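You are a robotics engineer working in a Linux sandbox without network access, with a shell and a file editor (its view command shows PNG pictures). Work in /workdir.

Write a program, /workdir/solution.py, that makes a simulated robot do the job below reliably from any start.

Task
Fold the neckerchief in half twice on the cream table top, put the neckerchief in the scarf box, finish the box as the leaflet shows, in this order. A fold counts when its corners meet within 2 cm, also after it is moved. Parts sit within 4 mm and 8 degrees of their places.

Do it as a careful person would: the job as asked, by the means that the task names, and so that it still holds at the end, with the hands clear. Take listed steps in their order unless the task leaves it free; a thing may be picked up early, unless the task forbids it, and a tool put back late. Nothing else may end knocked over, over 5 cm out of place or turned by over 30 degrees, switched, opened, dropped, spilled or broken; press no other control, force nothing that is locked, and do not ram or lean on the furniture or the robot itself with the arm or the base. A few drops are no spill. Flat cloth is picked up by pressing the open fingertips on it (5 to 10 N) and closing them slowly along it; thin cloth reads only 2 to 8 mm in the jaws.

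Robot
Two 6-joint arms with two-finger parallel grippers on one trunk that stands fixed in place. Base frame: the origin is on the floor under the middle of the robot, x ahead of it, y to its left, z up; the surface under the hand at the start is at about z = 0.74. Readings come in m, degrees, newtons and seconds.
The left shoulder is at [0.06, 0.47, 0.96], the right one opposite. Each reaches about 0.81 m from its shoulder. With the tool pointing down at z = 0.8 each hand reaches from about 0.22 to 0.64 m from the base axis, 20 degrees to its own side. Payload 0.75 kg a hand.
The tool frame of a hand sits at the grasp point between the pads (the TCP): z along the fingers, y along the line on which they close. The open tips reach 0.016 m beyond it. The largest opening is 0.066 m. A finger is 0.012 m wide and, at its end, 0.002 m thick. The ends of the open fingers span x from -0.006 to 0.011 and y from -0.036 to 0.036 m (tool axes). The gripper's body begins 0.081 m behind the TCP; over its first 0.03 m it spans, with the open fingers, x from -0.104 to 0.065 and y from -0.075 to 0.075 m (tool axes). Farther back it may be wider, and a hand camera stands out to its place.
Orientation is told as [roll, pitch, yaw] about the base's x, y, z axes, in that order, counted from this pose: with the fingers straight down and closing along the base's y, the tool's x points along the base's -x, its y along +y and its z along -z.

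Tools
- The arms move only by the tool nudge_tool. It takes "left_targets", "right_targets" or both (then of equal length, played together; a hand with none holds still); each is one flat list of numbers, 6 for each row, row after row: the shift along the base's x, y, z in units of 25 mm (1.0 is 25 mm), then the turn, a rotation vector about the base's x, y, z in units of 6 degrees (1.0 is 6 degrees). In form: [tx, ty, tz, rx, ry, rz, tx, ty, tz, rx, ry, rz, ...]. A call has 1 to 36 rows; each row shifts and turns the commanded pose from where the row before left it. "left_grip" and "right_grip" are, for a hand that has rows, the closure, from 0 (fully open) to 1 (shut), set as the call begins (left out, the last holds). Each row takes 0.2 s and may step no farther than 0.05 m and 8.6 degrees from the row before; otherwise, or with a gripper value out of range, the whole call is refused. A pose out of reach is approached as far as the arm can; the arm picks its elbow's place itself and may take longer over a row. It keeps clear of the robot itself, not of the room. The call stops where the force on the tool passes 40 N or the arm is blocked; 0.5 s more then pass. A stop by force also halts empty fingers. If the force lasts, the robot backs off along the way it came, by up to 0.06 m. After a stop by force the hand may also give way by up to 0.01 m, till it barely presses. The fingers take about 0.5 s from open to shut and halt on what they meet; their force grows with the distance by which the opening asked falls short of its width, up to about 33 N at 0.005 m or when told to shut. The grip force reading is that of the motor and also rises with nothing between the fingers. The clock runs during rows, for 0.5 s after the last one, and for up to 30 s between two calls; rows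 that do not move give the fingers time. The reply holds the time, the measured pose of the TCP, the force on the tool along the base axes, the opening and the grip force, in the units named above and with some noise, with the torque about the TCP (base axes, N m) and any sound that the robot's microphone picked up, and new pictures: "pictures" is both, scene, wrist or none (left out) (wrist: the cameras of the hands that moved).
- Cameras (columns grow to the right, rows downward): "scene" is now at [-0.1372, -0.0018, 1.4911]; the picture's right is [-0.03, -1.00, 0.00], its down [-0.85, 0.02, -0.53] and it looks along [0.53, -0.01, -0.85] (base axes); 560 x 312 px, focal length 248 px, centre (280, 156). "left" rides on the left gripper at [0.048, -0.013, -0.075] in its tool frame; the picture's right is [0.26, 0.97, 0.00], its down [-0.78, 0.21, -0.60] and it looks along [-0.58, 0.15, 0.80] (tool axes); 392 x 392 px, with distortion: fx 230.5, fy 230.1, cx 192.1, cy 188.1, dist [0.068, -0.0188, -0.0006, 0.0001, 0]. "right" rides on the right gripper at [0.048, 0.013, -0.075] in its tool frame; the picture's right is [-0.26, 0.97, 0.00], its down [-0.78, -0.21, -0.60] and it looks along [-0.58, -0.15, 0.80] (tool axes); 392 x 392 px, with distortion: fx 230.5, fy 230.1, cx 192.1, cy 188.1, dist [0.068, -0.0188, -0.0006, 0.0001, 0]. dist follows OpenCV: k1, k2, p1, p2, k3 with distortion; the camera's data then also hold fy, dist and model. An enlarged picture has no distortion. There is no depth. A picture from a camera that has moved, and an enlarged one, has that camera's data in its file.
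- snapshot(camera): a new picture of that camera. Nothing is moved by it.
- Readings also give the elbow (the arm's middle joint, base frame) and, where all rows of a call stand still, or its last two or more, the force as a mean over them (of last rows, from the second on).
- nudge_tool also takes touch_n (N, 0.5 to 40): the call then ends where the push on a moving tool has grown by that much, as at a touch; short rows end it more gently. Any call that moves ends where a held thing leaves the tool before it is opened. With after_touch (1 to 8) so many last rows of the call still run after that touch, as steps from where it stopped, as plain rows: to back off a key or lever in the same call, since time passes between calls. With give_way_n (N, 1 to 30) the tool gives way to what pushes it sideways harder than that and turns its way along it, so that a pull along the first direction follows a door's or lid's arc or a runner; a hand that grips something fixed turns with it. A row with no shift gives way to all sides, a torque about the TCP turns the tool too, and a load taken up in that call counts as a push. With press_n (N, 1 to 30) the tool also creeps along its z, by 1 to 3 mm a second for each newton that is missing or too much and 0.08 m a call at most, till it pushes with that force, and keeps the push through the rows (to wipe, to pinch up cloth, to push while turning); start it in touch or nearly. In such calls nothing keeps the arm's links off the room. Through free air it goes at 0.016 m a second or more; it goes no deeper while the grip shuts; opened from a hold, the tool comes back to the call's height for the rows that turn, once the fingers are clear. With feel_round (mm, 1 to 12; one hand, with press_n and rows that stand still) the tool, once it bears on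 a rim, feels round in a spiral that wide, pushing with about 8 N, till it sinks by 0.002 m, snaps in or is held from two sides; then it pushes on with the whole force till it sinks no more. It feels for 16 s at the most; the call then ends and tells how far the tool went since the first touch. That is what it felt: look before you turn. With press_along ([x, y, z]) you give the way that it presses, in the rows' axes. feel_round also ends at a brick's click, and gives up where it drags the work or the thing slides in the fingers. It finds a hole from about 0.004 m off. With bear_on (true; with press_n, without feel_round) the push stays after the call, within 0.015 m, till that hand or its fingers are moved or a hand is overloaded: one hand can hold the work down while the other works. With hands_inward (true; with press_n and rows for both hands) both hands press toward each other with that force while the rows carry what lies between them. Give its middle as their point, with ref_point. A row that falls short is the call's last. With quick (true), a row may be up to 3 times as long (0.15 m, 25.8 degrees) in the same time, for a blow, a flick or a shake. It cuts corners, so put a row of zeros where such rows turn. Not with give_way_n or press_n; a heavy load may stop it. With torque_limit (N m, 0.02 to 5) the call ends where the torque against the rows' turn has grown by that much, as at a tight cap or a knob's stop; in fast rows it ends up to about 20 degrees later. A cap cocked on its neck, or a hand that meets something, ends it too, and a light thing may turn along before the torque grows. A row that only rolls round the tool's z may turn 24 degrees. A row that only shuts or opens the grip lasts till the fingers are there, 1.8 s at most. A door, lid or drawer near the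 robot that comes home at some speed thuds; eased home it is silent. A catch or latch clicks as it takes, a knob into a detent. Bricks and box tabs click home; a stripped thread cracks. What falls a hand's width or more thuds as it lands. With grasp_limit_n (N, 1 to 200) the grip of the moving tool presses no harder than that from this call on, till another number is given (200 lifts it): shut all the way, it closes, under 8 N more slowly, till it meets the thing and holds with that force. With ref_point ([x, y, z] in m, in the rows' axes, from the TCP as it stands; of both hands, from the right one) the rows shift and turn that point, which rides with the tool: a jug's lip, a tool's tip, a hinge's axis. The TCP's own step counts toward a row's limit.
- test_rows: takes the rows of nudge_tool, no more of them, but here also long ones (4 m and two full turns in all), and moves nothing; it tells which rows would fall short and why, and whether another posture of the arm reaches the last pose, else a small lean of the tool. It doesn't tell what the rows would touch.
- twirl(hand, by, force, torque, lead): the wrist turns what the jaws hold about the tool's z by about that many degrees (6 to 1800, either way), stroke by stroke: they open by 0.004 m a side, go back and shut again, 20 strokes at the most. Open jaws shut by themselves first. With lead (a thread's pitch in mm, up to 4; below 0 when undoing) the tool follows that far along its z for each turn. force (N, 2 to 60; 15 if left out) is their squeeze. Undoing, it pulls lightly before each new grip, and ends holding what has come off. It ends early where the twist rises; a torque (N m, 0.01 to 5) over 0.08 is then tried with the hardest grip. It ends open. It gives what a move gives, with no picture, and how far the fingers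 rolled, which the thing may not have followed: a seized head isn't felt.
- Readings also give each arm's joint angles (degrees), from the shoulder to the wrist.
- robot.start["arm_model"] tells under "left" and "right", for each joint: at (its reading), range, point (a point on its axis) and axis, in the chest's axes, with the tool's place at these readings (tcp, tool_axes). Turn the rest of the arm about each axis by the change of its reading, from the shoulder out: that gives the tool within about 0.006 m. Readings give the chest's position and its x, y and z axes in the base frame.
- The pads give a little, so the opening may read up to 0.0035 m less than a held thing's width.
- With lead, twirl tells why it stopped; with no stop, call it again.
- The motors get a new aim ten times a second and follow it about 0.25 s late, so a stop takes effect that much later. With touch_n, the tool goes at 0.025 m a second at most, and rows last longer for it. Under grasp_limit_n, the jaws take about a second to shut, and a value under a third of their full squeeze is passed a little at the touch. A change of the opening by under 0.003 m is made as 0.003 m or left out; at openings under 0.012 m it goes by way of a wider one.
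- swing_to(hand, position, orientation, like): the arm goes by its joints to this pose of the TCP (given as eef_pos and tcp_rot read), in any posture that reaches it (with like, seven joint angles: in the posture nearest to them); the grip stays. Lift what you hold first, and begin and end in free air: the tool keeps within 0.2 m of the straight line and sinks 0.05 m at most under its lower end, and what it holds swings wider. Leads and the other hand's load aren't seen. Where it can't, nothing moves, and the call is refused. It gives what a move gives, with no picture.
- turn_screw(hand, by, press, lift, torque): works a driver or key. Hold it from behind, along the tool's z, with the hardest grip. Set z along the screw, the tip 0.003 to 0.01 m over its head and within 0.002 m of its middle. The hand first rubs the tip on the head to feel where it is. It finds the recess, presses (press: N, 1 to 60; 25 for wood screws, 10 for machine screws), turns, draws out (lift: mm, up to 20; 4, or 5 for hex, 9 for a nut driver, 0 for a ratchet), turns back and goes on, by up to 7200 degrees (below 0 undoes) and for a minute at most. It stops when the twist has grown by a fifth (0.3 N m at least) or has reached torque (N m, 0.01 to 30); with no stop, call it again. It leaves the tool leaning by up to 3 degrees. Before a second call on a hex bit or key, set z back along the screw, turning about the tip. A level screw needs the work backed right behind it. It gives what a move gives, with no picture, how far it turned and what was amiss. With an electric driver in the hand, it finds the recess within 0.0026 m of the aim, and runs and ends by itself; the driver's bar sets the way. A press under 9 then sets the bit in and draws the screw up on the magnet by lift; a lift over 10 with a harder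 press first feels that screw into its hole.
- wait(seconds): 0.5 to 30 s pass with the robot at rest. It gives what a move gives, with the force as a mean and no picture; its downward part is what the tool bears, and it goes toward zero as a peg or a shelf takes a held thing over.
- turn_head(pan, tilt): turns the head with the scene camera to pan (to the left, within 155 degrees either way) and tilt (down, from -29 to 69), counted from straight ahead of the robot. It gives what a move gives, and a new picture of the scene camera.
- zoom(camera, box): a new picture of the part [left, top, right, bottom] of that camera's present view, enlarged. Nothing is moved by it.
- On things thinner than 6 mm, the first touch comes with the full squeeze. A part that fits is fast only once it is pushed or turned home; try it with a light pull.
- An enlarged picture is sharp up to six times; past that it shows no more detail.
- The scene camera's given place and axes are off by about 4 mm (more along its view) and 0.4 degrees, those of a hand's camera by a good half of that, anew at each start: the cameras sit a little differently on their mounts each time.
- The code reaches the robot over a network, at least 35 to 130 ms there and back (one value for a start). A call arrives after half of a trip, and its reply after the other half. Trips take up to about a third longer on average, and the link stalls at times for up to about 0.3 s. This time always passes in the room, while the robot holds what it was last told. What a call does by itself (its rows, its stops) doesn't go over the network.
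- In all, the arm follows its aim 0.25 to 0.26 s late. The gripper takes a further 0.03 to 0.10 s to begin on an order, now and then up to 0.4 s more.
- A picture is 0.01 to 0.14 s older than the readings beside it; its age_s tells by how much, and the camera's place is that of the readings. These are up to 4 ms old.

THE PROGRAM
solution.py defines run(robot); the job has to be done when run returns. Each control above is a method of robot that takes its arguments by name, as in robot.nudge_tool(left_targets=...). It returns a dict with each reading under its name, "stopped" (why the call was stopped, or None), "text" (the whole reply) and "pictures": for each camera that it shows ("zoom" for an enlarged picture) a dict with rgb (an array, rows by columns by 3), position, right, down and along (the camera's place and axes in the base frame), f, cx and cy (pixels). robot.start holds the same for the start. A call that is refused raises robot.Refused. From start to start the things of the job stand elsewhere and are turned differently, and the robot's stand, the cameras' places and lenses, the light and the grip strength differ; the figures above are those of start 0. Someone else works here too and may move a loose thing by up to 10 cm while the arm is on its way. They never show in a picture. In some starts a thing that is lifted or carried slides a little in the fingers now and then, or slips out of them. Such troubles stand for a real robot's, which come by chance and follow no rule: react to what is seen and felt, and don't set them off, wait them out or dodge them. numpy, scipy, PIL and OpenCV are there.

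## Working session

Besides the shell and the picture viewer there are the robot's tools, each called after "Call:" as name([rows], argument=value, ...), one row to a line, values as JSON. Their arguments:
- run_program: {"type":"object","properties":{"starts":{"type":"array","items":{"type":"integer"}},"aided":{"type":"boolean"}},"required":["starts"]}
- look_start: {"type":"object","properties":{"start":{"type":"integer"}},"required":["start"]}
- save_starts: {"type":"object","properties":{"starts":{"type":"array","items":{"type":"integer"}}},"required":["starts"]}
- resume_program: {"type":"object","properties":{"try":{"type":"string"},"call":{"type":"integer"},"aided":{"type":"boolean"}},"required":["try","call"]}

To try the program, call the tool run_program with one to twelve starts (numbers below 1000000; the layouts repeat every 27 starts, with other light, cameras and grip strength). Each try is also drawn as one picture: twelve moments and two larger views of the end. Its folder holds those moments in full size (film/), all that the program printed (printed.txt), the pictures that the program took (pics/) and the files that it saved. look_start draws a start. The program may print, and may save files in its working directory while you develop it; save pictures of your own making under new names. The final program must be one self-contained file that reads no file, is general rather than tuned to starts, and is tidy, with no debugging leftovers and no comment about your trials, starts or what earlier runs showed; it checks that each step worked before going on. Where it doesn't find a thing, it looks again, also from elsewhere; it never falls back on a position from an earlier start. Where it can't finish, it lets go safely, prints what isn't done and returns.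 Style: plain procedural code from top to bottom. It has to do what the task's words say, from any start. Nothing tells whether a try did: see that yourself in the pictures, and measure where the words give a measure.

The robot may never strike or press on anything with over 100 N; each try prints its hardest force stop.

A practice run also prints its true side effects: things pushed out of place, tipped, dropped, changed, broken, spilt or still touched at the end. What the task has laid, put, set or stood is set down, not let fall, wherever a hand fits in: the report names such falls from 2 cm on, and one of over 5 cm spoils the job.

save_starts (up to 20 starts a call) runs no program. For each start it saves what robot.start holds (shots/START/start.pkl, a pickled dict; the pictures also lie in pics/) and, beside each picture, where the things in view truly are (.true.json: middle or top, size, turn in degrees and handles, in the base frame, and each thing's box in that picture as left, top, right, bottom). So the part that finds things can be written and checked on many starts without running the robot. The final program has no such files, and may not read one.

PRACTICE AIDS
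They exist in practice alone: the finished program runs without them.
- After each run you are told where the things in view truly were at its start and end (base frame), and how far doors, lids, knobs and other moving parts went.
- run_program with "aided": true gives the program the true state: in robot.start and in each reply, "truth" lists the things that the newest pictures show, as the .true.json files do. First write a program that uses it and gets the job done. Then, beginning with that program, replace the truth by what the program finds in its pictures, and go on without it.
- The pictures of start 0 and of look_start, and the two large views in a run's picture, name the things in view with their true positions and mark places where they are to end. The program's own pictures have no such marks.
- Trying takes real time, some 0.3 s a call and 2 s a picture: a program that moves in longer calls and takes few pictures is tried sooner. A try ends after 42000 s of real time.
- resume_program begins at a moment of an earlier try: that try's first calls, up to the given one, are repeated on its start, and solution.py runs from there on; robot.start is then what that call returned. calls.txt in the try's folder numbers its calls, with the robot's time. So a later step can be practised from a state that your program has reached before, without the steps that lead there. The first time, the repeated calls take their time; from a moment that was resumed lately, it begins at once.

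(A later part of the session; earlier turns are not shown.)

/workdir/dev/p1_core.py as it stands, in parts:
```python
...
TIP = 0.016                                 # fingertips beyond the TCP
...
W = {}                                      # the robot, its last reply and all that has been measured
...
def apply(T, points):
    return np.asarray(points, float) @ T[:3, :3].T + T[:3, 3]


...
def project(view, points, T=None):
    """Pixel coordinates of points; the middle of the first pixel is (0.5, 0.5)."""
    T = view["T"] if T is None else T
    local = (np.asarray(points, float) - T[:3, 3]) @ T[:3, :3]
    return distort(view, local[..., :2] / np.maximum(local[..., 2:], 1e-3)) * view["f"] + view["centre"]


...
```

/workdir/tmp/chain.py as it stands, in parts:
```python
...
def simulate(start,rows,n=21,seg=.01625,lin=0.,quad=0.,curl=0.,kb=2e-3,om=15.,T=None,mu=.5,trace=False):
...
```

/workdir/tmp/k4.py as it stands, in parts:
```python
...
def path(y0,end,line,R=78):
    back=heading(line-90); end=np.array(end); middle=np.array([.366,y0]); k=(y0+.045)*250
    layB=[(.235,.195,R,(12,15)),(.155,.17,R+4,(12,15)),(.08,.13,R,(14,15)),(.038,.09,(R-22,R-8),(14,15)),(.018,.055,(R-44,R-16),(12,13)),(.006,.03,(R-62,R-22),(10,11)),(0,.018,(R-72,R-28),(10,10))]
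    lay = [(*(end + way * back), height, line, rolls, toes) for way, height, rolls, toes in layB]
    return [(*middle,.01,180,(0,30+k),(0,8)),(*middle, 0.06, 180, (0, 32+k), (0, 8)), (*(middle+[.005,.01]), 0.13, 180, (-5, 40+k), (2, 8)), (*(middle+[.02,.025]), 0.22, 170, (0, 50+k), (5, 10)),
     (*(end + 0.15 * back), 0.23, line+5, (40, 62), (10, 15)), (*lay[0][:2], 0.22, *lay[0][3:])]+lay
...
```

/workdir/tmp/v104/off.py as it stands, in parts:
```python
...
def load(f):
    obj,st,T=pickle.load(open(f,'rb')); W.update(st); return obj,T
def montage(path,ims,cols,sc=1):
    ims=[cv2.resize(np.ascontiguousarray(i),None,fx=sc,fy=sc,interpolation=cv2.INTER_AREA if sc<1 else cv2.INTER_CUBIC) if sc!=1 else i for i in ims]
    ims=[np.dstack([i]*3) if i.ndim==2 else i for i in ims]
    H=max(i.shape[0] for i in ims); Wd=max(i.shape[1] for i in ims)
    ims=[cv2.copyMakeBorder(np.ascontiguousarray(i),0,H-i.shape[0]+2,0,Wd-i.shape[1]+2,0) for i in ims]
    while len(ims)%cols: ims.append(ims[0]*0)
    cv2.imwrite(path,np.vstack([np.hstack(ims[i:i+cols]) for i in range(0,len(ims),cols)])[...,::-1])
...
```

```bash
cd /workdir; cat dev/p6_print.py; cat tmp/chain.py tmp/chain2.py
```

```text
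# ---------------------------------------------------------------- reading the neckerchief's print

CLOTH = 0.39                                # length of a side
LYING = 0.002                               # height of the cloth's upper face on the table
CELL = 0.002


def ink_of_print(u, v):
    """The print at the distances u and v from two edges: 1 is white, 0 red and -1 blue."""
    inside = np.minimum(np.minimum(u, CLOTH - u), np.minimum(v, CLOTH - v))
    i, j = np.round((u - CLOTH / 2) / 0.03), np.round((v - CLOTH / 2) / 0.03)
    off = abs(u - CLOTH / 2 - 0.03 * i) + abs(v - CLOTH / 2 - 0.03 * j)
    dots = np.where((i + j) % 2, off < 0.008, 0.6 * (off < 0.0035)) * (inside > 0.06)
    return dots + (abs(inside - 0.0172) < 0.0033) - 1.0 * (abs(inside - 0.0455) < 0.0055)


def soft_print(blur):
    """The blurred print, one cell a millimetre."""
    if ("print", blur) not in W:
        u, v = (np.mgrid[:round(CLOTH * 1000), :round(CLOTH * 1000)] + 0.5) / 1000
        W["print", blur] = cv2.GaussianBlur(ink_of_print(u, v).astype(np.float32), (0, 0), blur * 1000)
    return W["print", blur]


def cloth_plan(view, low, high, height=LYING, cell=CELL):
    """The inks that a picture shows between two corners of the table, redrawn from above."""
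    fine, seen = plan_of(view, low, np.asarray(high) + 1e-6, height, cell / 2)
    red, blue, light = colour(view, fine, 0.5)
    if view["camera"] != "scene":           # the black fingers hide what is behind them
        seen &= cv2.dilate(((light < -1.1) & (red < 0.3) & (blue < 0.3)).astype(np.uint8), np.ones((5, 5))) == 0
    ink = np.clip((0.8 - red) / 0.6, 0, 1) * np.clip((0.28 - blue) / 0.08, -1, 1)
    rows, columns = np.array(ink.shape) // 2 * 2
    ink, red, seen, dark = (cv2.resize(part[:rows, :columns].astype(np.float32), (columns // 2, rows // 2), interpolation=cv2.INTER_AREA)
                            for part in (ink * seen, cloth_red(view, fine) & seen, seen, light < -0.9))
    return {"ink": ink, "red": red > 0.5, "seen": seen > 0.9, "dark": dark, "low": np.asarray(low) + cell / 4, "cell": cell}


def plan_at(plan, points, blur):
    """The blurred ink at these points of the table, and how well they are seen."""
    if blur not in plan:
        plan[blur] = [cv2.GaussianBlur(plan[part].astype(np.float32), (0, 0), blur / plan["cell"]) for part in ("ink", "seen")]
    return [map_coordinates(part, ((points - plan["low"]) / plan["cell"]).T, order=1) for part in plan[blur]]


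def print_misses(plan, sheet, uv, blur):
    """How the plan differs from the print at the cloth points uv, laid out by sheet = (corner, way of u, way of v)."""
    ink, seen = plan_at(plan, on_sheet(sheet, uv), blur)
    due = map_coordinates(soft_print(blur + 0.0003), uv.T * 1000 - 0.5, order=1, mode="nearest")
    return (ink - seen * due) / max(np.linalg.norm(seen * due), 1e-3) + (seen.mean() < 0.4) / np.sqrt(len(uv))


def on_sheet(sheet, uv):
    return sheet[0] + np.asarray(uv, float) @ sheet[1:]


def patch(u_range, v_range):
    return np.mgrid[u_range[0]:u_range[1]:0.0025, v_range[0]:v_range[1]:0.0025].reshape(2, -1).T


def fit_print(plan, sheet, uv, blurs=(0.003, 0.0015)):
    """Shifts, turns and shears the sheet till its print matches the plan at uv; gives it with what is left over."""
    middle = uv.mean(0)

    def laid(x):
        ways = np.array([heading(x[2]) * x[4], heading(x[3]) * x[5]])
        return np.vstack([x[:2] - middle @ ways, ways])
    x = guess = np.r_[on_sheet(sheet, middle), bearing(sheet[1]), bearing(sheet[2]), 1.0, 1.0]
    for blur in blurs:
        x = least_squares(lambda x: np.r_[print_misses(plan, laid(x), uv, blur), (x - guess) * [12, 12, 0.008, 0.008, 2, 2]], x,
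                          x_scale=[1e-3, 1e-3, 1.0, 1.0, 0.02, 0.02], max_nfev=12).x
    return laid(x), float((print_misses(plan, laid(x), uv, blurs[-1]) ** 2).sum())


CORNER_PATCH = patch((0.006, 0.085), (0.006, 0.085))


def find_corners(plan, limit=0.5):
    """The cloth's corners that lie flat and in sight, clearest first: (sheet, how badly the print matches)."""
    ink = cv2.GaussianBlur(plan["ink"], (0, 0), 0.002 / plan["cell"])
    reach = int(0.1 / plan["cell"])
    grid = np.stack(np.mgrid[-reach:reach + 1, -reach:reach + 1], -1) * plan["cell"]
    halves = {1: [], -1: []}
    for angle in range(0, 360, 6):
        for side, misses in halves.items():
            u, v = grid @ heading(angle), grid @ heading(angle + 90 * side)
            used = ((v > 0.005) & (v < np.minimum(u, 0.062)) & (u < 0.085)).astype(np.float32)
            due = used * map_coordinates(soft_print(0.0023), [u * 1000, v * 1000], order=1, mode="nearest")
            misses.append(1 + (cv2.filter2D(ink * ink, -1, used) - 2 * cv2.filter2D(ink, -1, due)) / (due ** 2).sum())
    first, second = np.array(halves[1]), np.array(halves[-1])
    both = np.array([first + np.roll(second, -k, 0) + 0.02 * abs(k - 15) for k in range(12, 19)])
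    best = both.min((0, 1)) / 2
    fits = []
    while best.min() < limit + 0.25 and len(fits) < 8:
        i, j = np.unravel_index(best.argmin(), best.shape)
        k, angle = np.unravel_index(both[:, :, i, j].argmin(), both.shape[:2])
        sheet = np.array([plan["low"] + plan["cell"] * np.array([i, j]), heading(6 * angle), heading(6 * (angle + 12 + k))])
        fits.append(fit_print(plan, sheet, CORNER_PATCH))
        cv2.circle(best, (int(j), int(i)), int(0.035 / plan["cell"]), 9.0, -1)
    corners = []
    for sheet, miss in sorted(fits, key=lambda fit: fit[1]):
        if miss < limit and abs(sheet[1] @ sheet[2]) < 0.42 and all(dist(sheet[0], other[0]) > 0.025 for other, _ in corners):
            corners.append((sheet, miss))
    return corners


NODES = np.linspace(0.03, CLOTH - 0.03, 7)  # the print is followed from node to node


def node_patch(node):
    return patch(*np.clip(NODES[list(node), None] + [-0.045, 0.045], [0.006, 0.08], [CLOTH - 0.08, CLOTH - 0.006]))


def follow_print(plan, corner):
    """How the cloth lies as far as its print can be followed from a corner: a sheet for each node (i, j)."""
    sheets, waiting, tried = {}, [(0.0, (0, 0), corner)], []
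    while waiting:
        waiting.sort(key=lambda entry: -entry[0])
        _, node, guess = waiting.pop()
        if node in sheets or tried.count(node) > 1:
            continue
        tried.append(node)
        sheet, miss = fit_print(plan, guess, node_patch(node), (0.004, 0.002))
        uv = NODES[list(node)]
        if miss < 0.3 and dist(on_sheet(sheet, uv), on_sheet(guess, uv)) < 0.01 and abs(sheet[1] @ sheet[2]) < 0.45:
            sheets[node] = sheet
            waiting += [(miss, (node[0] + i, node[1] + j), sheet) for i, j in ((1, 0), (0, 1), (-1, 0), (0, -1))
                        if 0 <= node[0] + i < len(NODES) and 0 <= node[1] + j < len(NODES)]
    return sheets


def flipped(sheet):
    return sheet[[0, 2, 1]]


def follow_edge(plan, sheet):
    """How the border lies as far as it can be followed from a corner along its first edge: (length, sheet)."""
    found = [(0.04, sheet)]
    for u in np.arange(0.06, 0.33, 0.02):
        fit, miss = fit_print(plan, found[-1][1], patch((u - 0.03, u + 0.03), (0.006, 0.056)), (0.004, 0.002))
        if miss < 0.25 and dist(on_sheet(fit, (u, 0.02)), on_sheet(found[-1][1], (u, 0.02))) < 0.012:
            found.append((u, np.array([on_sheet(fit, (u, 0)) - u * unit(fit[1]), unit(fit[1]), fit[2]])))
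        elif u > found[-1][0] + 0.07:
            break
    return found[1:]


def flat_part(plan, corners):
    """The largest part of the cloth that can be followed from one of its corners."""
    best = {}
    for corner in corners:
        if all(dist(on_sheet(sheet, NODES[list(node)]), corner[0]) > 0.06 for node, sheet in best.items()):
            best = max(best, follow_print(plan, corner), key=len)
    return best


def by_edges(sheets):
    """The same sheets four times, told from each edge in turn; the next edge begins where this one ends."""
    edges = [sheets]
    for _ in range(3):
        edges.append({(j, len(NODES) - 1 - i): np.array([on_sheet(sheet, (CLOTH, 0)), sheet[2], -sheet[1]])
                      for (i, j), sheet in edges[-1].items()})
    return edges


def cloth_middle():
    """The y on which the cloth is spread: between box and lid, and as nearly ahead of the robot as can be."""
    return W["cloth middle"]


def see_cloth():
    """The plan of the table's middle, from the head camera."""
    low, high = np.array([0.2, cloth_middle() - 0.3]), np.array([0.68, cloth_middle() + 0.3])
    view = look_at([above((x, y), 0.0) for x in (low[0] + 0.02, high[0]) for y in (low[1], high[1])], 0.0)
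    plan = cloth_plan(view, low, high)
    plan["view"] = view  # DEV
    return plan


def cloth_outline(plan):
    """The outline of the largest piece of cloth in the plan, as cells and as a filled mask."""
    filled = np.zeros(plan["red"].shape, np.uint8)
    closed = cv2.morphologyEx(plan["red"].astype(np.uint8), cv2.MORPH_CLOSE, cv2.getStructuringElement(cv2.MORPH_ELLIPSE, (11, 11)))
    outlines = cv2.findContours(closed, cv2.RETR_EXTERNAL, cv2.CHAIN_APPROX_NONE)[0]
    if not outlines or max(map(cv2.contourArea, outlines)) * plan["cell"] ** 2 < 0.002:
        raise Trouble("the neckerchief is not in sight")
    outline = max(outlines, key=cv2.contourArea)
    return outline[:, 0, ::-1], cv2.drawContours(filled, [outline], -1, 1, -1)


BORDER_PATCHES = [patch((CLOTH / 2 - 0.026, CLOTH / 2 + 0.026), (0.006, depth)) for depth in (0.036, 0.058)]


def find_borders(plan):
    """The stretches of the outline that are the cloth's own edge: (sheet with u = CLOTH / 2 there, how badly the print matches)."""
    outline = plan["low"] + cloth_outline(plan)[0] * plan["cell"]
    borders = []
    for k in range(0, len(outline), 6):
        along = unit(outline[(k + 9) % len(outline)] - outline[k - 9])
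        inward = heading(bearing(along) + 90)
        sheet, miss = fit_print(plan, np.array([outline[k] - CLOTH / 2 * along, along, inward]), BORDER_PATCHES[0])
        if miss < 0.55 and abs((on_sheet(sheet, (CLOTH / 2, 0)) - outline[k]) @ inward) < 0.007:
            borders.append((sheet, miss + 0.4 * min((print_misses(plan, sheet, BORDER_PATCHES[1], 0.002) ** 2).sum(), 0.8)))
    return borders
import numpy as np
# 2D cloth strip hanging from a hand; vectorised over candidates. rows: (B,R,2) positions after each 0.2 s row
def simulate(start,rows,n=21,seg=.01625,lin=0.,quad=0.,curl=0.,kb=2e-3,om=15.,T=None,mu=.5,trace=False):
    B=len(rows); dt=.002; way=np.concatenate([start[:,None],rows],1); R=rows.shape[1]; T=T or R*.2+.8
    x=start[:,None]+np.stack([np.zeros(n+1),-seg*np.arange(n+1)],1)[None]; v=np.zeros_like(x)
    x[:,-1]=x[:,-2]+seg*np.array([-np.sin(curl),-np.cos(curl)])
    hand=start.copy(); hv=np.zeros_like(hand); rest=np.zeros(n-1); rest[-1]=-curl
    slope=np.full(B,np.nan); tt=np.full(B,np.nan); far=x[:,:,0].max(1); tr=[]
    for k in range(int(T/dt)):
        t=k*dt; s=min((np.floor(t/.1)+1)*.1/.2,R); i=min(int(s),R-1); aim=way[:,i]+(s-i)*(way[:,i+1]-way[:,i])
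        hv+=dt*(om*om*(aim-hand)-2*om*hv); hand+=dt*hv
        e=np.diff(x,axis=1); a=np.arctan2(e[...,1],e[...,0]); th=(np.diff(a,axis=1)-rest+np.pi)%(2*np.pi)-np.pi
        nrm=np.stack([-e[...,1],e[...,0]],-1)/seg; F=np.zeros_like(x); m=(kb*th/seg**2/seg)[...,None]*seg
        F[:,2:]-=m*nrm[:,1:]; F[:,1:-1]+=m*(nrm[:,1:]+nrm[:,:-1]); F[:,:-2]-=m*nrm[:,:-1]
        nn=np.concatenate([nrm[:,:1],nrm],1); vn=(v*nn).sum(-1,keepdims=True)
        v+=dt*(F+[0,-9.81]-lin*v-quad*abs(vn)*vn*nn); p=x+dt*v
        for it in range(25):
            p[:,0]=hand
            for o in(0,1):
                d=p[:,o+1::2][:,:(n+1-o)//2]-p[:,o::2][:,:(n+1-o)//2]; L=np.linalg.norm(d,axis=-1,keepdims=True); c=.5*(1-seg/L)*d
                p[:,o::2][:,:c.shape[1]]+=c; p[:,o+1::2][:,:c.shape[1]]-=c
        pen=np.maximum(-p[...,1],0); p[...,1]+=pen; dx=p[...,0]-x[...,0]; p[...,0]-=np.clip(dx,-mu*pen,mu*pen); p[:,0]=hand
        hit=np.isnan(slope)&(pen.max(1)>0); j=pen.argmax(1); e=p[:,-2]-p[:,-3]
        slope[hit]=np.degrees(np.arctan2(e[:,0],-e[:,1]))[hit]; tt[hit]=t
        v=(p-x)/dt; x=p; far=np.maximum(far,x[:,:,0].max(1))
        if trace and k%25==0: tr.append(x.copy())
    return dict(slope=slope,t=tt,far=far,len=x[:,-1,0]-x[:,0,0],x=x,tr=np.array(tr))
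if __name__=='__main__':
    np.set_printoptions(precision=2,suppress=True,linewidth=200)
    C={'old':((.655,.365),[(.58,.318),(.5,.262),(.42,.2),(.345,.14),(.29,.075),(.262,.018)]),
       'f2':((.27,.375),[(.41,.375),(.55,.375),(.44,.28),(.35,.17),(.28,.06),(.262,.018)]),
       'f2h':((.27,.375),[(.41,.375),(.55,.375),(.55,.34),(.45,.24),(.36,.13),(.28,.04),(.262,.018)]),
       'f2b':((.27,.375),[(.41,.38),(.55,.39),(.42,.32),(.35,.19),(.29,.06),(.262,.018)]),
       'f2c':((.33,.375),[(.47,.375),(.61,.375),(.5,.28),(.4,.18),(.31,.07),(.262,.018)]),
       'f3':((.22,.375),[(.34,.375),(.48,.375),(.62,.375),(.51,.28),(.41,.18),(.31,.07),(.262,.018)]),
       'f2d':((.33,.375),[(.47,.375),(.61,.375),(.55,.25),(.43,.17),(.31,.08),(.262,.018)]),
       }
    R=max(len(r) for _,r in C.values()); st=np.array([s for s,_ in C.values()]); rows=np.array([r+r[-1:]*(R-len(r)) for _,r in C.values()])
    print(list(C))
    for lin,quad in((0.3,0),(2,0),(.3,6),(5,0)):
        for curl in (0,1.):
            o=simulate(st,rows,lin=lin,quad=quad,curl=curl); print(lin,quad,curl,'slope',o['slope'].round(),'t',o['t'],'len',o['len'],'far',o['far'])
import sys; sys.path.insert(0,'tmp')
from chain import *
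np.set_printoptions(precision=3,suppress=True,linewidth=220)
print('obs2',np.array([.282,.247,.311,.414,.461,.469,.442,.392,.349])*-1+.39,'dt .16'); print('obs1',np.array([.716,.684,.607,.541,.565,.614,.644,.642,.616])-.605)
st=np.array([(.3,.45)]*2); rows=np.array([[(.44,.45),(.58,.45),(.58,.45)],[(.393,.45),(.487,.45),(.58,.45)]])
for lin,quad in((.3,0),(2,0),(1,3),(.3,6),(.3,10)):
    o=simulate(st,rows,n=22,lin=lin,quad=quad,T=2.8,trace=True)
    for b in (0,1): print(lin,quad,b,(o['tr'][16+4*b::3,b,-1,0]-.58)[:12])
```

```bash
cd /workdir; cat runs/108_start21/log.txt | cut -c1-200; cat dev/mock.py; cat dev/build.py; cat dev/ed.py
```

```text
423 #246 resumed 246 ['stopped', 'text', 'time_s', 'left_eef_pos', 'left_tcp_rot', 'left_ft_force']
432 #249 close look left [-1.265 -0.686] 0.05
432 #249 close look right [0.397 0.902] 0.07
439 #256 down [array([0.169, 0.398, 1.986]), array([ 1.363, -0.388,  3.276])]
443 #258 pressed [array([ 0.633, -0.628,  0.665]), array([2.646, 2.737, 2.097])]
448 #259 stuck [0.0027, 0.0087]
451 #260 pinched [('left', 0.0027), ('right', 0.0023)]
452 #261 lifted [0.003, 0.0023]
452 #261 0.32799999999999996 90.09692074780273 {'left': 0, 'right': 0}
456 #262 haul [array([  6.,  -0., -14.]), array([ 5., -3., -2.])] [0.0023, 0.0023]
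463 #269 taut [255.977 267.646 281.009 292.679 301.931 305.028 301.208]
467 #270 haul [array([ 2., -3., -4.]), array([ 5.,  1., -1.])] [0.0023, 0.0023]
467 #270 HY 0.15060390205049 {'left': 0, 'right': 0}
467 #270 MARK hung 270
467 #271 T None 0.041 [0.336 0.771 0.358 0.794] [0.291 1.111] [0.333, -0.02, 0.961]
467 #272 T None 0.045 [0.332 0.771 0.35  0.794] [0.291 1.111] [0.332, -0.02, 0.961]
469 #273 fling took 1.900000000000034 [array([0.574, 0.125, 1.123]), array([ 0.571, -0.173,  1.131])]
469 #274 T None 0.054 [0.716 0.793 0.709 0.829] [0.571 1.107] [0.644, -0.024, 0.978]
469 #275 T None 0.024 [0.684 0.783 0.647 0.813] [0.572 1.107] [0.62, -0.025, 0.971]
469 #276 T None 0.042 [0.607 0.773 0.55  0.806] [0.572 1.107] [0.589, -0.024, 0.969]
469 #277 T None 0.039 [0.541 0.777 0.537 0.809] [0.572 1.107] [0.57, -0.024, 0.97]
469 #278 T None 0.036 [0.565 0.774 0.584 0.804] [0.572 1.107] [0.582, -0.024, 0.969]
469 #279 T None 0.05 [0.614 0.773 0.646 0.808] [0.572 1.107] [0.601, -0.024, 0.969]
469 #280 T None 0.044 [0.644 0.777 0.672 0.814] [0.572 1.107] [0.61, -0.024, 0.97]
469 #281 T None 0.028 [0.642 0.776 0.659 0.811] [0.572 1.107] [0.609, -0.025, 0.97]
469 #282 T None 0.022 [0.616 0.773 0.617 0.806] [0.572 1.107] [0.601, -0.025, 0.969]
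474 #283 haul [array([3., 0., 0.]), array([-0.,  1., -5.])] [0.0023, 0.0023]
474 #284 T None 0.05 [0.673 0.783 0.662 0.8  ] [0.645 1.107] [0.661, -0.016, 0.972]
475 #285 fling took 1.3999999999999773 [array([0.366, 0.126, 1.131]), array([ 0.367, -0.168,  1.128])]
475 #286 T None 0.038 [0.282 0.788 0.293 0.807] [0.356 1.11 ] [0.354, -0.015, 0.966]
475 #287 T None 0.045 [0.247 0.804 0.258 0.82 ] [0.356 1.109] [0.334, -0.015, 0.972]
475 #288 T None 0.046 [0.311 0.778 0.328 0.797] [0.355 1.109] [0.35, -0.013, 0.967]
475 #289 T None 0.05 [0.414 0.776 0.432 0.794] [0.355 1.109] [0.385, -0.014, 0.963]
475 #290 T None 0.023 [0.461 0.783 0.496 0.809] [0.355 1.109] [0.41, -0.014, 0.965]
475 #291 T None 0.041 [0.469 0.783 0.502 0.812] [0.355 1.109] [0.42, -0.015, 0.967]
475 #292 T None 0.034 [0.442 0.778 0.453 0.799] [0.355 1.109] [0.41, -0.016, 0.965]
475 #293 T None 0.051 [0.392 0.774 0.389 0.793] [0.355 1.109] [0.392, -0.016, 0.963]
475 #294 T None 0.035 [0.349 0.776 0.35  0.795] [0.355 1.109] [0.376, -0.014, 0.964]
"""dry run: python3 dev/mock.py mark.pkl  (runs solution.py on an ideal kinematic robot; pictures are stale)"""
import sys,os,pickle,glob; import numpy as np
os.makedirs('/workdir/tmp/mock',exist_ok=True); f=os.path.abspath(sys.argv[1]); os.chdir('/workdir/tmp/mock')
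G={}; exec(compile(open('/workdir/solution.py').read(),'solution.py','exec'),G); W=G['W']
s,n=pickle.load(open(f,'rb')); R=G['Rotation']
def pic(v):
    T=v['given']; return dict(rgb=v['rgb'],position=T[:3,3],right=T[:3,0],down=T[:3,1],along=T[:3,2],f=v['f'][0],cx=v['centre'][0],cy=v['centre'][1])
P=pic(s['overview'])
class Mock:
    class Refused(Exception): pass
    def __init__(m): m.start=dict(s['reply'],pictures={}); m.r=m.start
    def out(m,**p): m.r=dict(m.r,stopped=None,text='',truth=None,pictures=p); return m.r
    def snapshot(m,camera): return m.out(**{camera:P})
    def zoom(m,camera,box): return m.out(zoom=P)
    def wait(m,seconds): return m.out()
    def nudge_tool(m,**k):
        r=m.r=dict(m.r)
        for h in G['HANDS']:
            if h+'_targets' not in k: continue
            rows=np.reshape(k[h+'_targets'],(-1,6)); lim=3 if k.get('quick') else 1
            assert len(rows)<=36 and np.linalg.norm(rows[:,:3],axis=1).max()<=2*lim and np.linalg.norm(rows[:,3:],axis=1).max()<=1.433*lim,('refused',np.abs(rows).max(0))
            q=G['read_joints'](h,r); T=G['chain'](h,q)[0]; T[:3,3]=T[:3,3]; d=np.array(r[h+'_eef_pos'])-T[:3,3]; qs=[q]
            for row in rows:
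                T=G['frame'](T[:3,3]+row[:3]*.025,G['turn'](np.radians(6*row[3:]))@T[:3,:3])
                for j in (0,):
                    q2=G['solve_arm'](h,W[h]['base']@T,q,-5)
                if q2 is None: print('MOCK short row',h,T[:3,3]); break
                q=q2; qs.append(q)
            jump=np.degrees(np.abs(np.diff(qs,axis=0))).max(0) if len(qs)>1 else 0
            if np.max(jump)>25 or len(sys.argv)>2 and np.max(jump)>1: print('MOCK',G['CALLS'][0],h,'rows',len(rows),'q',np.degrees(q).round(),'step',np.round(jump))
            T=G['chain'](h,q)[0]; a=list(r[h+'_joint angles'])
            for i,j in enumerate(G['JOINTS']): a[j]=float(np.degrees(q[i]))
            r[h+'_joint angles']=a; r[h+'_eef_pos']=T[:3,3]+d*0; r[h+'_tcp_rot']=R.from_matrix(T[:3,:3]@G['FINGERS_DOWN']).as_euler('xyz',degrees=True)
            if h+'_grip' in k: r[h+'_grip_width']=max(.066*(1-k[h+'_grip']),.0032)
        return m.out(**({'left':P,'right':P} if k.get('pictures') else {}))
G['MOCK']=True; G['run'](Mock()); L=open('log.txt').read()
print(L[L.index('EXC'):][-600:] if 'EXC' in L else 'ok')
"""build.py main_file [mark.pkl] : concatenates dev/p*.py + main into solution.py"""
import sys,glob,zlib,base64,pickle
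parts=sorted(glob.glob('/workdir/dev/p[1-7]*.py'))+['/workdir/dev/p8_dev.py']
src=''.join(open(p).read() for p in parts)
st={}
for f in sys.argv[2:]:
    b=open(f,'rb').read(); s,n=pickle.loads(b); print(f.split('/')[-2],'resume at call',n)
    s={k:v for k,v in s.items() if k!='overview'}; s['reply']={k:v for k,v in s['reply'].items() if k!='pictures'}
    st[tuple(s['reply']['left_joint angles'])+(s['reply']['time_s'],)]=base64.b64encode(zlib.compress(pickle.dumps((s,n)))).decode()
src+="STATE = %r\n"%st+open("/workdir/dev/x_util.py").read()+open(sys.argv[1]).read()
compile(src,'solution.py','exec')
open('/workdir/solution.py','w').write(src)
def sub(path,pairs):
    path='/workdir/dev/'+path; s=open(path).read()
    for a,b in pairs:
        if isinstance(a,tuple):
            i=s.index(a[0]); j=s.index(a[1],i) if a[1] else len(s); s=s[:i]+b+s[j:]
        else:
            assert a in s,a; s=s.replace(a,b)
    open(path,'w').write(s)
```

```bash
cd /workdir; cat > tmp/chain3.py <<'EOF'
import sys; sys.path.insert(0,'tmp')
from chain import *
np.set_printoptions(precision=2,suppress=True,linewidth=220)
def stretch(start,rows,f):
    way=np.array([start]+list(rows)); R=len(rows); t=np.arange(1,13)/f
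    return np.stack([np.interp(t,np.arange(R+1),way[:,k]) for k in (0,1)],1)
C={'old':((.655,.365),[(.58,.318),(.5,.262),(.42,.2),(.345,.14),(.29,.075),(.262,.018)]),
   'runup':((.655,.385),[(.53,.385),(.42,.3),(.34,.19),(.285,.08),(.262,.018)]),
   'runup2':((.655,.375),[(.52,.35),(.41,.26),(.33,.16),(.28,.06),(.262,.018)]),
   'runup3':((.655,.375),[(.515,.375),(.42,.27),(.35,.15),(.29,.05),(.262,.018)]),
   'f2b':((.27,.375),[(.41,.38),(.55,.39),(.42,.32),(.35,.19),(.29,.06),(.262,.018)]),
   'f2h':((.27,.385),[(.41,.385),(.55,.385),(.55,.37),(.45,.27),(.36,.16),(.29,.06),(.262,.018)]),
   'f3':((.27,.385),[(.37,.385),(.47,.385),(.57,.385),(.48,.3),(.39,.2),(.31,.09),(.262,.018)]),
   'f3b':((.3,.385),[(.42,.385),(.54,.385),(.6,.38),(.5,.3),(.4,.2),(.31,.09),(.262,.018)]),
   'f3c':((.35,.385),[(.47,.385),(.59,.385),(.6,.37),(.5,.28),(.4,.18),(.31,.08),(.262,.018)]),
   'f3d':((.35,.385),[(.47,.385),(.59,.385),(.55,.33),(.46,.24),(.37,.15),(.3,.07),(.262,.018)]),
   }
F=(1,1.25,1.5)
st=np.array([s for s,_ in C.values() for f in F]); rows=np.array([stretch(s,r,f) for s,r in C.values() for f in F])
print(list(C))
for lin,quad in((2,0),(1,3)):
    for curl in (0,1.):
        o=simulate(st,rows,n=22,lin=lin,quad=quad,curl=curl,T=2.6); print(lin,quad,curl)
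        for k in('slope','len','far'): print(' ',k,' | '.join(' '.join('%4.0f'%(v*(1 if k=='slope' else 1000)) for v in r) for r in o[k].reshape(-1,3)))
EOF
time python3 tmp/chain3.py
```

```text
['old', 'runup', 'runup2', 'runup3', 'f2b', 'f2h', 'f3', 'f3b', 'f3c', 'f3d']
2 0 0
  slope    0   -0   -0 |   47   30   18 |   51   43   38 |   56   43   28 |  101   29   65 |   38   34   31 |    1   12    9 |   72   27   20 |   32   27   26 |   -8   23   46
  len  355  355  355 |  266  255  244 |  286  286  282 |  302  286  270 |  330  296  267 |  327  317  316 |  332  337  334 |  328  334  341 |  343  351  355 |  355  355  355
  far  666  672  666 |  656  656  655 |  656  656  655 |  656  656  655 |  651  625  655 |  711  666  672 |  659  633  613 |  718  678  656 |  735  697  696 |  679  674  690
2 0 1.0
  slope    6   13   16 |   61   39   24 |   58   48   45 |   62   55   37 |  111   34   76 |   42   42   37 |    4   23   18 |   77   34   28 |   36   35   33 |   -4   33   54
  len  322  322  322 |  265  256  245 |  286  287  282 |  303  287  273 |  330  296  266 |  325  318  318 |  332  303  305 |  328  336  343 |  342  352  355 |  351  322  355
  far  677  676  673 |  660  659  659 |  660  659  659 |  660  659  659 |  652  621  653 |  707  662  668 |  670  629  609 |  713  673  653 |  731  691  692 |  695  672  686
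1 3 0
  slope    0   -0   -0 |   43   28   17 |   47   41   36 |   52   40   26 |  -17   30   66 |   36   25   30 |   -5    4    6 |   10   19   19 |   21   20   25 |  -13    1   29
  len  355  355  355 |  284  268  253 |  301  296  289 |  318  298  279 |  331  304  280 |  342  333  327 |  312  339  339 |  347  346  346 |  355  355  355 |  292  322  355
  far  666  671  666 |  656  656  655 |  656  656  655 |  656  656  655 |  614  605  634 |  674  649  652 |  629  623  609 |  676  663  648 |  708  684  684 |  651  641  677
1 3 1.0
  slope    6   13   17 |   56   36   23 |   54   47   43 |   59   51   35 |   -8   37   78 |   44   33   37 |    7   13   15 |   17   29   27 |   34   26   32 |   -7   13   33
  len  322  322  322 |  283  269  254 |  301  296  288 |  319  299  281 |  331  305  279 |  342  333  327 |  313  307  303 |  345  348  346 |  355  355  355 |  322  322  355
  far  677  675  672 |  660  659  659 |  660  659  659 |  660  660  659 |  622  602  634 |  669  646  649 |  635  621  604 |  687  668  647 |  705  685  681 |  654  655  670
real	0m9.934s
user	0m9.661s
sys	0m0.038s
```

```bash
cd /workdir; cat > tmp/chain4.py <<'EOF'
import sys; sys.path.insert(0,'tmp')
from chain import *
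np.set_printoptions(precision=3,suppress=True,linewidth=220)
rng=np.random.default_rng(int(sys.argv[1])); R=int(sys.argv[2])
def stretch(way,f):
    t=np.arange(1,R+3)/f
    return np.stack([np.interp(t,np.arange(len(way)),way[:,k]) for k in (0,1)],1)
def fix(p):
    w=np.vstack([p.reshape(-1,2),[.262,.018]]); w[:,0]=np.clip(w[:,0],.262,.62); w[:,1]=np.clip(w[:,1],.018,.42); w[0,1]=max(w[0,1],.39)
    for it in range(20):
        for i in range(len(w)-1):
            d=w[i+1]-w[i]; L=np.linalg.norm(d); lim=.135 if i<len(w)-2 else .07
            if L>lim:
                c=d*(1-lim/L)
                if i==len(w)-2: w[i]+=c
                elif i==0: w[i+1]-=c
                else: w[i]+=c/2; w[i+1]-=c/2
    return w
def score(ws):
    out=[];info=[]
    for lin,quad,n,f in((2,0,22,1),(1,3,22,1),(1.5,1.5,21,1.2),(1,3,22,1.2)):
        o=simulate(ws[:,0].copy(),np.array([stretch(w,f) for w in ws]),n=n,lin=lin,quad=quad,curl=0,T=R*.2*f+.5)
        s=np.nan_to_num(o['slope']); L=n*.01625
        out.append(np.minimum(s,70)-2000*np.maximum(L-.012-o['len'],0)-1500*np.maximum(o['far']-.69,0)); info.append(np.c_[s,(L-o['len'])*1000,o['far']*1000])
    out=np.array(out); return .6*out.min(0)+.4*out.mean(0),np.array(info)
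seed=np.array([(.3,.39),(.42,.39),(.54,.39),(.6,.37),(.52,.28),(.42,.19),(.33,.1),(.28,.05)])
m=np.stack([np.interp(np.linspace(0,7,R),np.arange(8),seed[:,k]) for k in(0,1)],1).ravel(); Cv=np.eye(2*R)*.04**2
for g in range(22):
    ws=np.array([fix(p) for p in rng.multivariate_normal(m,Cv,90)]); sc,info=score(ws); k=np.argsort(-sc)[:14]; P=ws[k,:-1].reshape(14,-1)
    D=P-m; Cv=.6*Cv+.4*D.T@D/14+1e-6*np.eye(2*R); m=P.mean(0)
    if g%7==0 or g==21: print(g,sc[k[0]].round(),ws[k[0]].round(3).tolist(),info[:,k[0]].round().tolist(),flush=True)
EOF
(time python3 tmp/chain4.py 0 8) > tmp/c4a.txt 2>&1 & (time python3 tmp/chain4.py 1 7) > tmp/c4b.txt 2>&1; wait; cat tmp/c4a.txt tmp/c4b.txt
```

```text
0 35.0 [[0.284, 0.39], [0.419, 0.389], [0.525, 0.399], [0.592, 0.396], [0.481, 0.319], [0.43, 0.194], [0.337, 0.097], [0.285, 0.024], [0.262, 0.018]] [[75.0, 3.0, 707.0], [66.0, 3.0, 686.0], [30.0, 12.0, 657.0], [32.0, 3.0, 653.0]]
7 46.0 [[0.405, 0.403], [0.391, 0.362], [0.485, 0.405], [0.619, 0.42], [0.51, 0.358], [0.464, 0.232], [0.441, 0.098], [0.32, 0.04], [0.262, 0.018]] [[94.0, 3.0, 704.0], [89.0, 3.0, 682.0], [55.0, 3.0, 668.0], [42.0, 3.0, 667.0]]
14 60.0 [[0.507, 0.404], [0.379, 0.363], [0.48, 0.412], [0.615, 0.406], [0.495, 0.373], [0.444, 0.248], [0.439, 0.113], [0.33, 0.033], [0.262, 0.018]] [[110.0, 3.0, 674.0], [92.0, 3.0, 657.0], [61.0, 3.0, 675.0], [57.0, 3.0, 665.0]]
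21 62.0 [[0.524, 0.396], [0.405, 0.346], [0.484, 0.407], [0.618, 0.413], [0.491, 0.368], [0.43, 0.247], [0.439, 0.113], [0.329, 0.034], [0.262, 0.018]] [[114.0, 3.0, 660.0], [96.0, 3.0, 646.0], [61.0, 3.0, 667.0], [60.0, 3.0, 658.0]]

real	6m27.119s
user	6m20.329s
sys	0m0.077s
0 -3.0 [[0.301, 0.39], [0.433, 0.362], [0.535, 0.397], [0.454, 0.372], [0.433, 0.238], [0.38, 0.114], [0.262, 0.075], [0.262, 0.018]] [[73.0, 16.0, 665.0], [70.0, 11.0, 638.0], [26.0, 36.0, 609.0], [28.0, 31.0, 602.0]]
7 42.0 [[0.384, 0.406], [0.506, 0.405], [0.574, 0.412], [0.461, 0.339], [0.501, 0.21], [0.414, 0.117], [0.295, 0.08], [0.262, 0.018]] [[87.0, 3.0, 674.0], [78.0, 3.0, 656.0], [34.0, 3.0, 639.0], [41.0, 3.0, 635.0]]
14 46.0 [[0.417, 0.409], [0.548, 0.406], [0.569, 0.374], [0.446, 0.323], [0.473, 0.191], [0.386, 0.087], [0.283, 0.081], [0.262, 0.018]] [[76.0, 3.0, 665.0], [70.0, 7.0, 652.0], [40.0, 5.0, 641.0], [41.0, 3.0, 638.0]]
21 47.0 [[0.399, 0.404], [0.534, 0.403], [0.562, 0.378], [0.439, 0.322], [0.487, 0.197], [0.411, 0.089], [0.277, 0.08], [0.262, 0.018]] [[81.0, 6.0, 660.0], [72.0, 7.0, 646.0], [41.0, 8.0, 634.0], [42.0, 5.0, 631.0]]

real	5m48.155s
user	5m43.188s
sys	0m0.062s
```

```bash
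cd /workdir; cat tmp/stp.py tmp/fc.py; cat dev/off.py; grep -h "step \[" runs/105_*/log.txt runs/103_*/log.txt| head -30; ls runs/105_*/*_step.pkl
```

```text
import sys; sys.path.insert(0,'/workdir/dev')
from off import *
ims=[]
for a in sys.argv[1:]:
    D=run_dir(a); num=lambda f:int(f.split('/')[-1].split('_')[0])
    F=sorted(glob.glob(D+'/*_step.pkl'),key=num)
    for f in F[-1:]:
        (v,xy,out),T=load(f); lo=xy-.06; c=.0004
        im=plan_of(v,lo,lo+.12,.003,c)[0][::-1,::-1].copy()
        def px(p): q=(np.asarray(p)[:2]-lo)/c; return (int(im.shape[1]-1-q[1]),int(im.shape[0]-1-q[0]))
        t=apply(v['tool'],[0,0,TIP])
        cv2.line(im,px(xy-.06*out),px(xy+.02*out),(0,255,255),1); cv2.circle(im,px(t),3,(0,255,0),1)
        cv2.putText(im,a+' %d'%num(f),(3,12),0,.45,(0,0,255),1); ims.append(im)
montage('/workdir/tmp/a.png',ims,6)
import sys; sys.path.insert(0,'/workdir/dev')
from off import *
import off
def note(*a): pass
rows=[]
for f in sorted(glob.glob('/workdir/runs/%s_start*/*_state.pkl'%sys.argv[1])):
    if 'mark' in f: continue
    v,T=load(f)
    if 'neckerchief' not in T or T['neckerchief']['lies_open']<.85: continue
    y=cloth_middle(); plan=cloth_plan(v,np.array([.2,y-.3]),np.array([.7,y+.3]))
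    corners=[s for s,_ in find_corners(plan,.4)]; edges=by_edges(flat_part(plan,corners)); C=np.array(T['neckerchief']['own_corners'])
    outline=plan['low']+cloth_outline(plan)[0]*plan['cell']; out=[]
    for e in edges:
        if (1,1) not in e: out.append('   --'); continue
        inner=e[1,1]; sheet,miss=fit_print(plan,e.get((0,0),inner),CORNER_PATCH)
        k=np.argmin(np.linalg.norm(C[:,:2]-inner[0],axis=1)); err=np.r_[C[k,:2]-inner[0],C[k,2]-.741]
        d=unit(sheet[1]+sheet[2]); near=outline[np.linalg.norm(outline-inner[0],axis=1)<.06]
        tip=near[np.argmin(near@d)] if len(near) else inner[0]+1
        out.append('x%.2f c%d T%2.0f(z%2.0f) m%.2f dr%2.0f gap%3.0f tip%2.0f'%(inner[0][0],k,1000*np.linalg.norm(err),1000*err[2],miss,1000*dist(sheet[0],inner[0]),1000*(tip-sheet[0])@d,1000*dist(tip,inner[0])))
    print(f.split('/')[-2][:3]+'_'+f.split('/')[-2][9:],f.split('/')[-1][:3],'n%d'%len(edges[0]),' | '.join(sorted(out)))
"""offline helper: from off import *"""
import glob,pickle,json,sys
for _p in sorted(glob.glob('/workdir/dev/p[1-7]*.py')): exec(compile(open(_p).read(),_p,'exec'))
np.set_printoptions(precision=3,suppress=True,linewidth=200)
def note(*a): print(*a)
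def mark(*a): pass
def dump(*a): pass
def meet(*a): pass
def loadpic(base):
    p=json.load(open(base+'.json')); p['rgb']=cv2.imread(base+'.png')[...,::-1].copy()
    for k in('position','right','down','along'): p[k]=np.array(p[k])
    return p
def start(s):
    d=pickle.load(open(f'/workdir/shots/{s}/start.pkl','rb'))
    W.update(reply=d,table=.74,scene={'mount':np.eye(4)}); load_arms(d)
    v=view_of(d['pictures']['scene'],'scene'); learn_tint(v); W['overview']=v
    T={t['name']:t for t in json.load(open(f'/workdir/shots/{s}/pics/000_scene.true.json'))['things'] if 'centre' in t}
    return v,T
def load(f):
    obj,st,T=pickle.load(open(f,'rb')); W.update(st); return obj,T
def montage(path,ims,cols,sc=1):
    ims=[cv2.resize(np.ascontiguousarray(i),None,fx=sc,fy=sc,interpolation=cv2.INTER_AREA if sc<1 else cv2.INTER_CUBIC) if sc!=1 else i for i in ims]
    ims=[np.dstack([i]*3) if i.ndim==2 else i for i in ims]
    H=max(i.shape[0] for i in ims); Wd=max(i.shape[1] for i in ims)
    ims=[cv2.copyMakeBorder(np.ascontiguousarray(i),0,H-i.shape[0]+2,0,Wd-i.shape[1]+2,0) for i in ims]
    while len(ims)%cols: ims.append(ims[0]*0)
    cv2.imwrite(path,np.vstack([np.hstack(ims[i:i+cols]) for i in range(0,len(ims),cols)])[...,::-1])
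def draw_corners(v,plan,corners,T=None,sc=1.0):
    lo=plan['low']; hi=lo+np.array(plan['ink'].shape)*plan['cell']; c=.0015/sc
    im=plan_of(v,lo,hi,.002,c)[0][::-1,::-1].copy()
    def px(p): q=(np.asarray(p)[:2]-lo)/c; return (int(im.shape[1]-1-q[1]),int(im.shape[0]-1-q[0]))
    for sh,m in corners:
        for k in (1,2): cv2.line(im,px(sh[0]),px(sh[0]+.07*sh[k]),(0,255,0) if m<.5 else (0,160,255),1)
        cv2.putText(im,'%.2f'%m,px(sh[0]),0,.45,(0,0,0),1)
    if T and 'neckerchief' in T:
        for p in T['neckerchief']['own_corners']: cv2.circle(im,px(p),3,(0,255,255),1)
    return im
def draw_nodes(v,plan,sheets,T=None,sc=1.0):
    im=draw_corners(v,plan,[],T,sc); lo=plan['low']; c=.0015/sc
    def px(p): q=(np.asarray(p)[:2]-lo)/c; return (int(im.shape[1]-1-q[1]),int(im.shape[0]-1-q[0]))
    for n,sh in sheets.items():
        p=on_sheet(sh,NODES[list(n)])
        for k in (1,2): cv2.line(im,px(p-.012*sh[k]),px(p+.012*sh[k]),(0,255,0),1)
    return im
def margins(grips,path,show=True):
    worst={}
    for h in HANDS:
        poses=[bar_poses(grips,*p)[h] for p in path]; q=solve_arm(h,poses[0],None,-30); out=[]
        for A,B in zip(poses,poses[1:]):
            Q=[]
            for t in np.linspace(0,1,7)[1:]:
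                q=None if q is None else solve_arm(h,between(A,B,t),q,-60)
                if q is not None: Q.append(np.degrees(q))
            if q is None: out.append((-99,'X')); continue
            Q=np.array(Q); c=clearance(gripper_points(B,0),np.array([PLATE]))
            m=[Q[:,2].min()-20,Q[:,4].min()-8,126-Q[:,4].max(),175-abs(Q[:,5]).max(),175-abs(Q[:,3]).max(),c*1000,70-Q[:,1].max()]
            out.append((round(min(m)),'espRfPh'[int(np.argmin(m))]))
        if show: print(h,' '.join('%d%s'%o for o in out))
        worst[h]=min(out)
    return worst
def run_dir(r): return '/workdir/runs/%s_start%s'%tuple(r.split('_'))
def zoom_at(d,call):
    """the zoom picture taken at (or last before) this call; W must be loaded"""
    z=[int(l.split()[0]) for l in open(d+'/calls.txt') if l.split()[-1]=='zoom']; P=sorted(glob.glob(d+'/pics/*_zoom.png'),key=lambda f:int(f.split('/')[-1].split('_')[0]))
    k=max(i for i,c in enumerate(z) if c<=call)
    return view_of(loadpic(P[k][:-4]),'scene')
428 #264 step [ 1.104  3.5   -1.5   -2.802]
392 #239 step [ 1.369  7.5    2.75  -0.684]
601 #331 step [ 1.023  8.5    0.25  -3.511]
617 #348 step [ 2.34 10.5   4.5  -0.84]
393 #245 step [ 0.693  6.5   -6.    -8.596]
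410 #262 step [-1.036  4.     1.5    1.018]
515 #316 step [ 5.561 11.5    5.    -2.53 ]
526 #326 step [ 5.409 11.5    7.25  -0.204]
431 #257 step [ 3.894  8.     3.    -1.947]
441 #267 step [ 3.702  8.5    4.    -1.101]
runs/105_start12/264_step.pkl
runs/105_start15/239_step.pkl
runs/105_start17/331_step.pkl
runs/105_start17/348_step.pkl
runs/105_start19/245_step.pkl
runs/105_start19/262_step.pkl
runs/105_start21/316_step.pkl
runs/105_start21/326_step.pkl
runs/105_start3/257_step.pkl
runs/105_start3/267_step.pkl
```

```bash
cd /workdir; cat > tmp/stp2.py <<'EOF'
import sys; sys.path.insert(0,'/workdir/dev')
from off import *
ims=[]
for f in sorted(glob.glob('/workdir/runs/%s_start*/*_step.pkl'%sys.argv[1])):
        (v,xy,out),T=load(f); c=.0003; side=np.array([-out[1],out[0]])
        s,t=np.meshgrid(np.arange(.03,-.045,-c),np.arange(.05,-.05,-c),indexing='ij'); P=xy+s[...,None]*out+t[...,None]*side
        px=project(v,np.concatenate([P,np.full(s.shape+(1,),W['table']+.002)],-1)).astype(np.float32)-.5
        im=cv2.remap(v['rgb'],px[...,0],px[...,1],cv2.INTER_CUBIC)
        def q(p): d=np.asarray(p)[:2]-xy; return (int((.05-d@side)/c),int((.03-d@out)/c))
        cv2.circle(im,q(xy),2,(0,255,255),1); K=[]
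        for sg in(1,-1):
            k=apply(v['tool'],[.0095,sg*(v['opening']/2+.001),TIP]); cv2.circle(im,q(k),3,(0,255,0),1); K.append([(k[:2]-xy)@out,(k[:2]-xy)@side,k[2]-W['table']])
        print(f[14:],(np.array(K)*1000).round(1).tolist())
        cv2.putText(im,f[23:-9],(3,12),0,.45,(0,0,255),1); ims.append(im)
montage('/workdir/tmp/a.png',ims,4)
EOF
python3 tmp/stp2.py 105
```

```text
105_start12/264_step.pkl [[1.7, 23.9, 1.2], [1.9, -23.1, 1.2]]
105_start15/239_step.pkl [[3.5, 26.5, 3.0], [3.7, -20.7, 2.7]]
105_start17/331_step.pkl [[3.0, 23.7, 1.5], [3.1, -23.0, 1.4]]
105_start17/348_step.pkl [[7.1, 29.2, 2.2], [7.6, -17.7, 1.8]]
105_start19/245_step.pkl [[2.4, 25.5, 2.1], [2.9, -19.8, 2.0]]
105_start19/262_step.pkl [[8.6, 23.0, 0.9], [8.5, -23.9, 1.1]]
105_start21/316_step.pkl [[5.8, 27.0, 2.8], [5.8, -20.2, 2.4]]
105_start21/326_step.pkl [[6.8, 25.2, 2.6], [6.9, -22.0, 2.4]]
105_start3/257_step.pkl [[3.7, 26.3, 1.5], [4.3, -20.5, 1.3]]
105_start3/267_step.pkl [[5.9, 26.4, 1.4], [6.5, -20.7, 1.2]]
```

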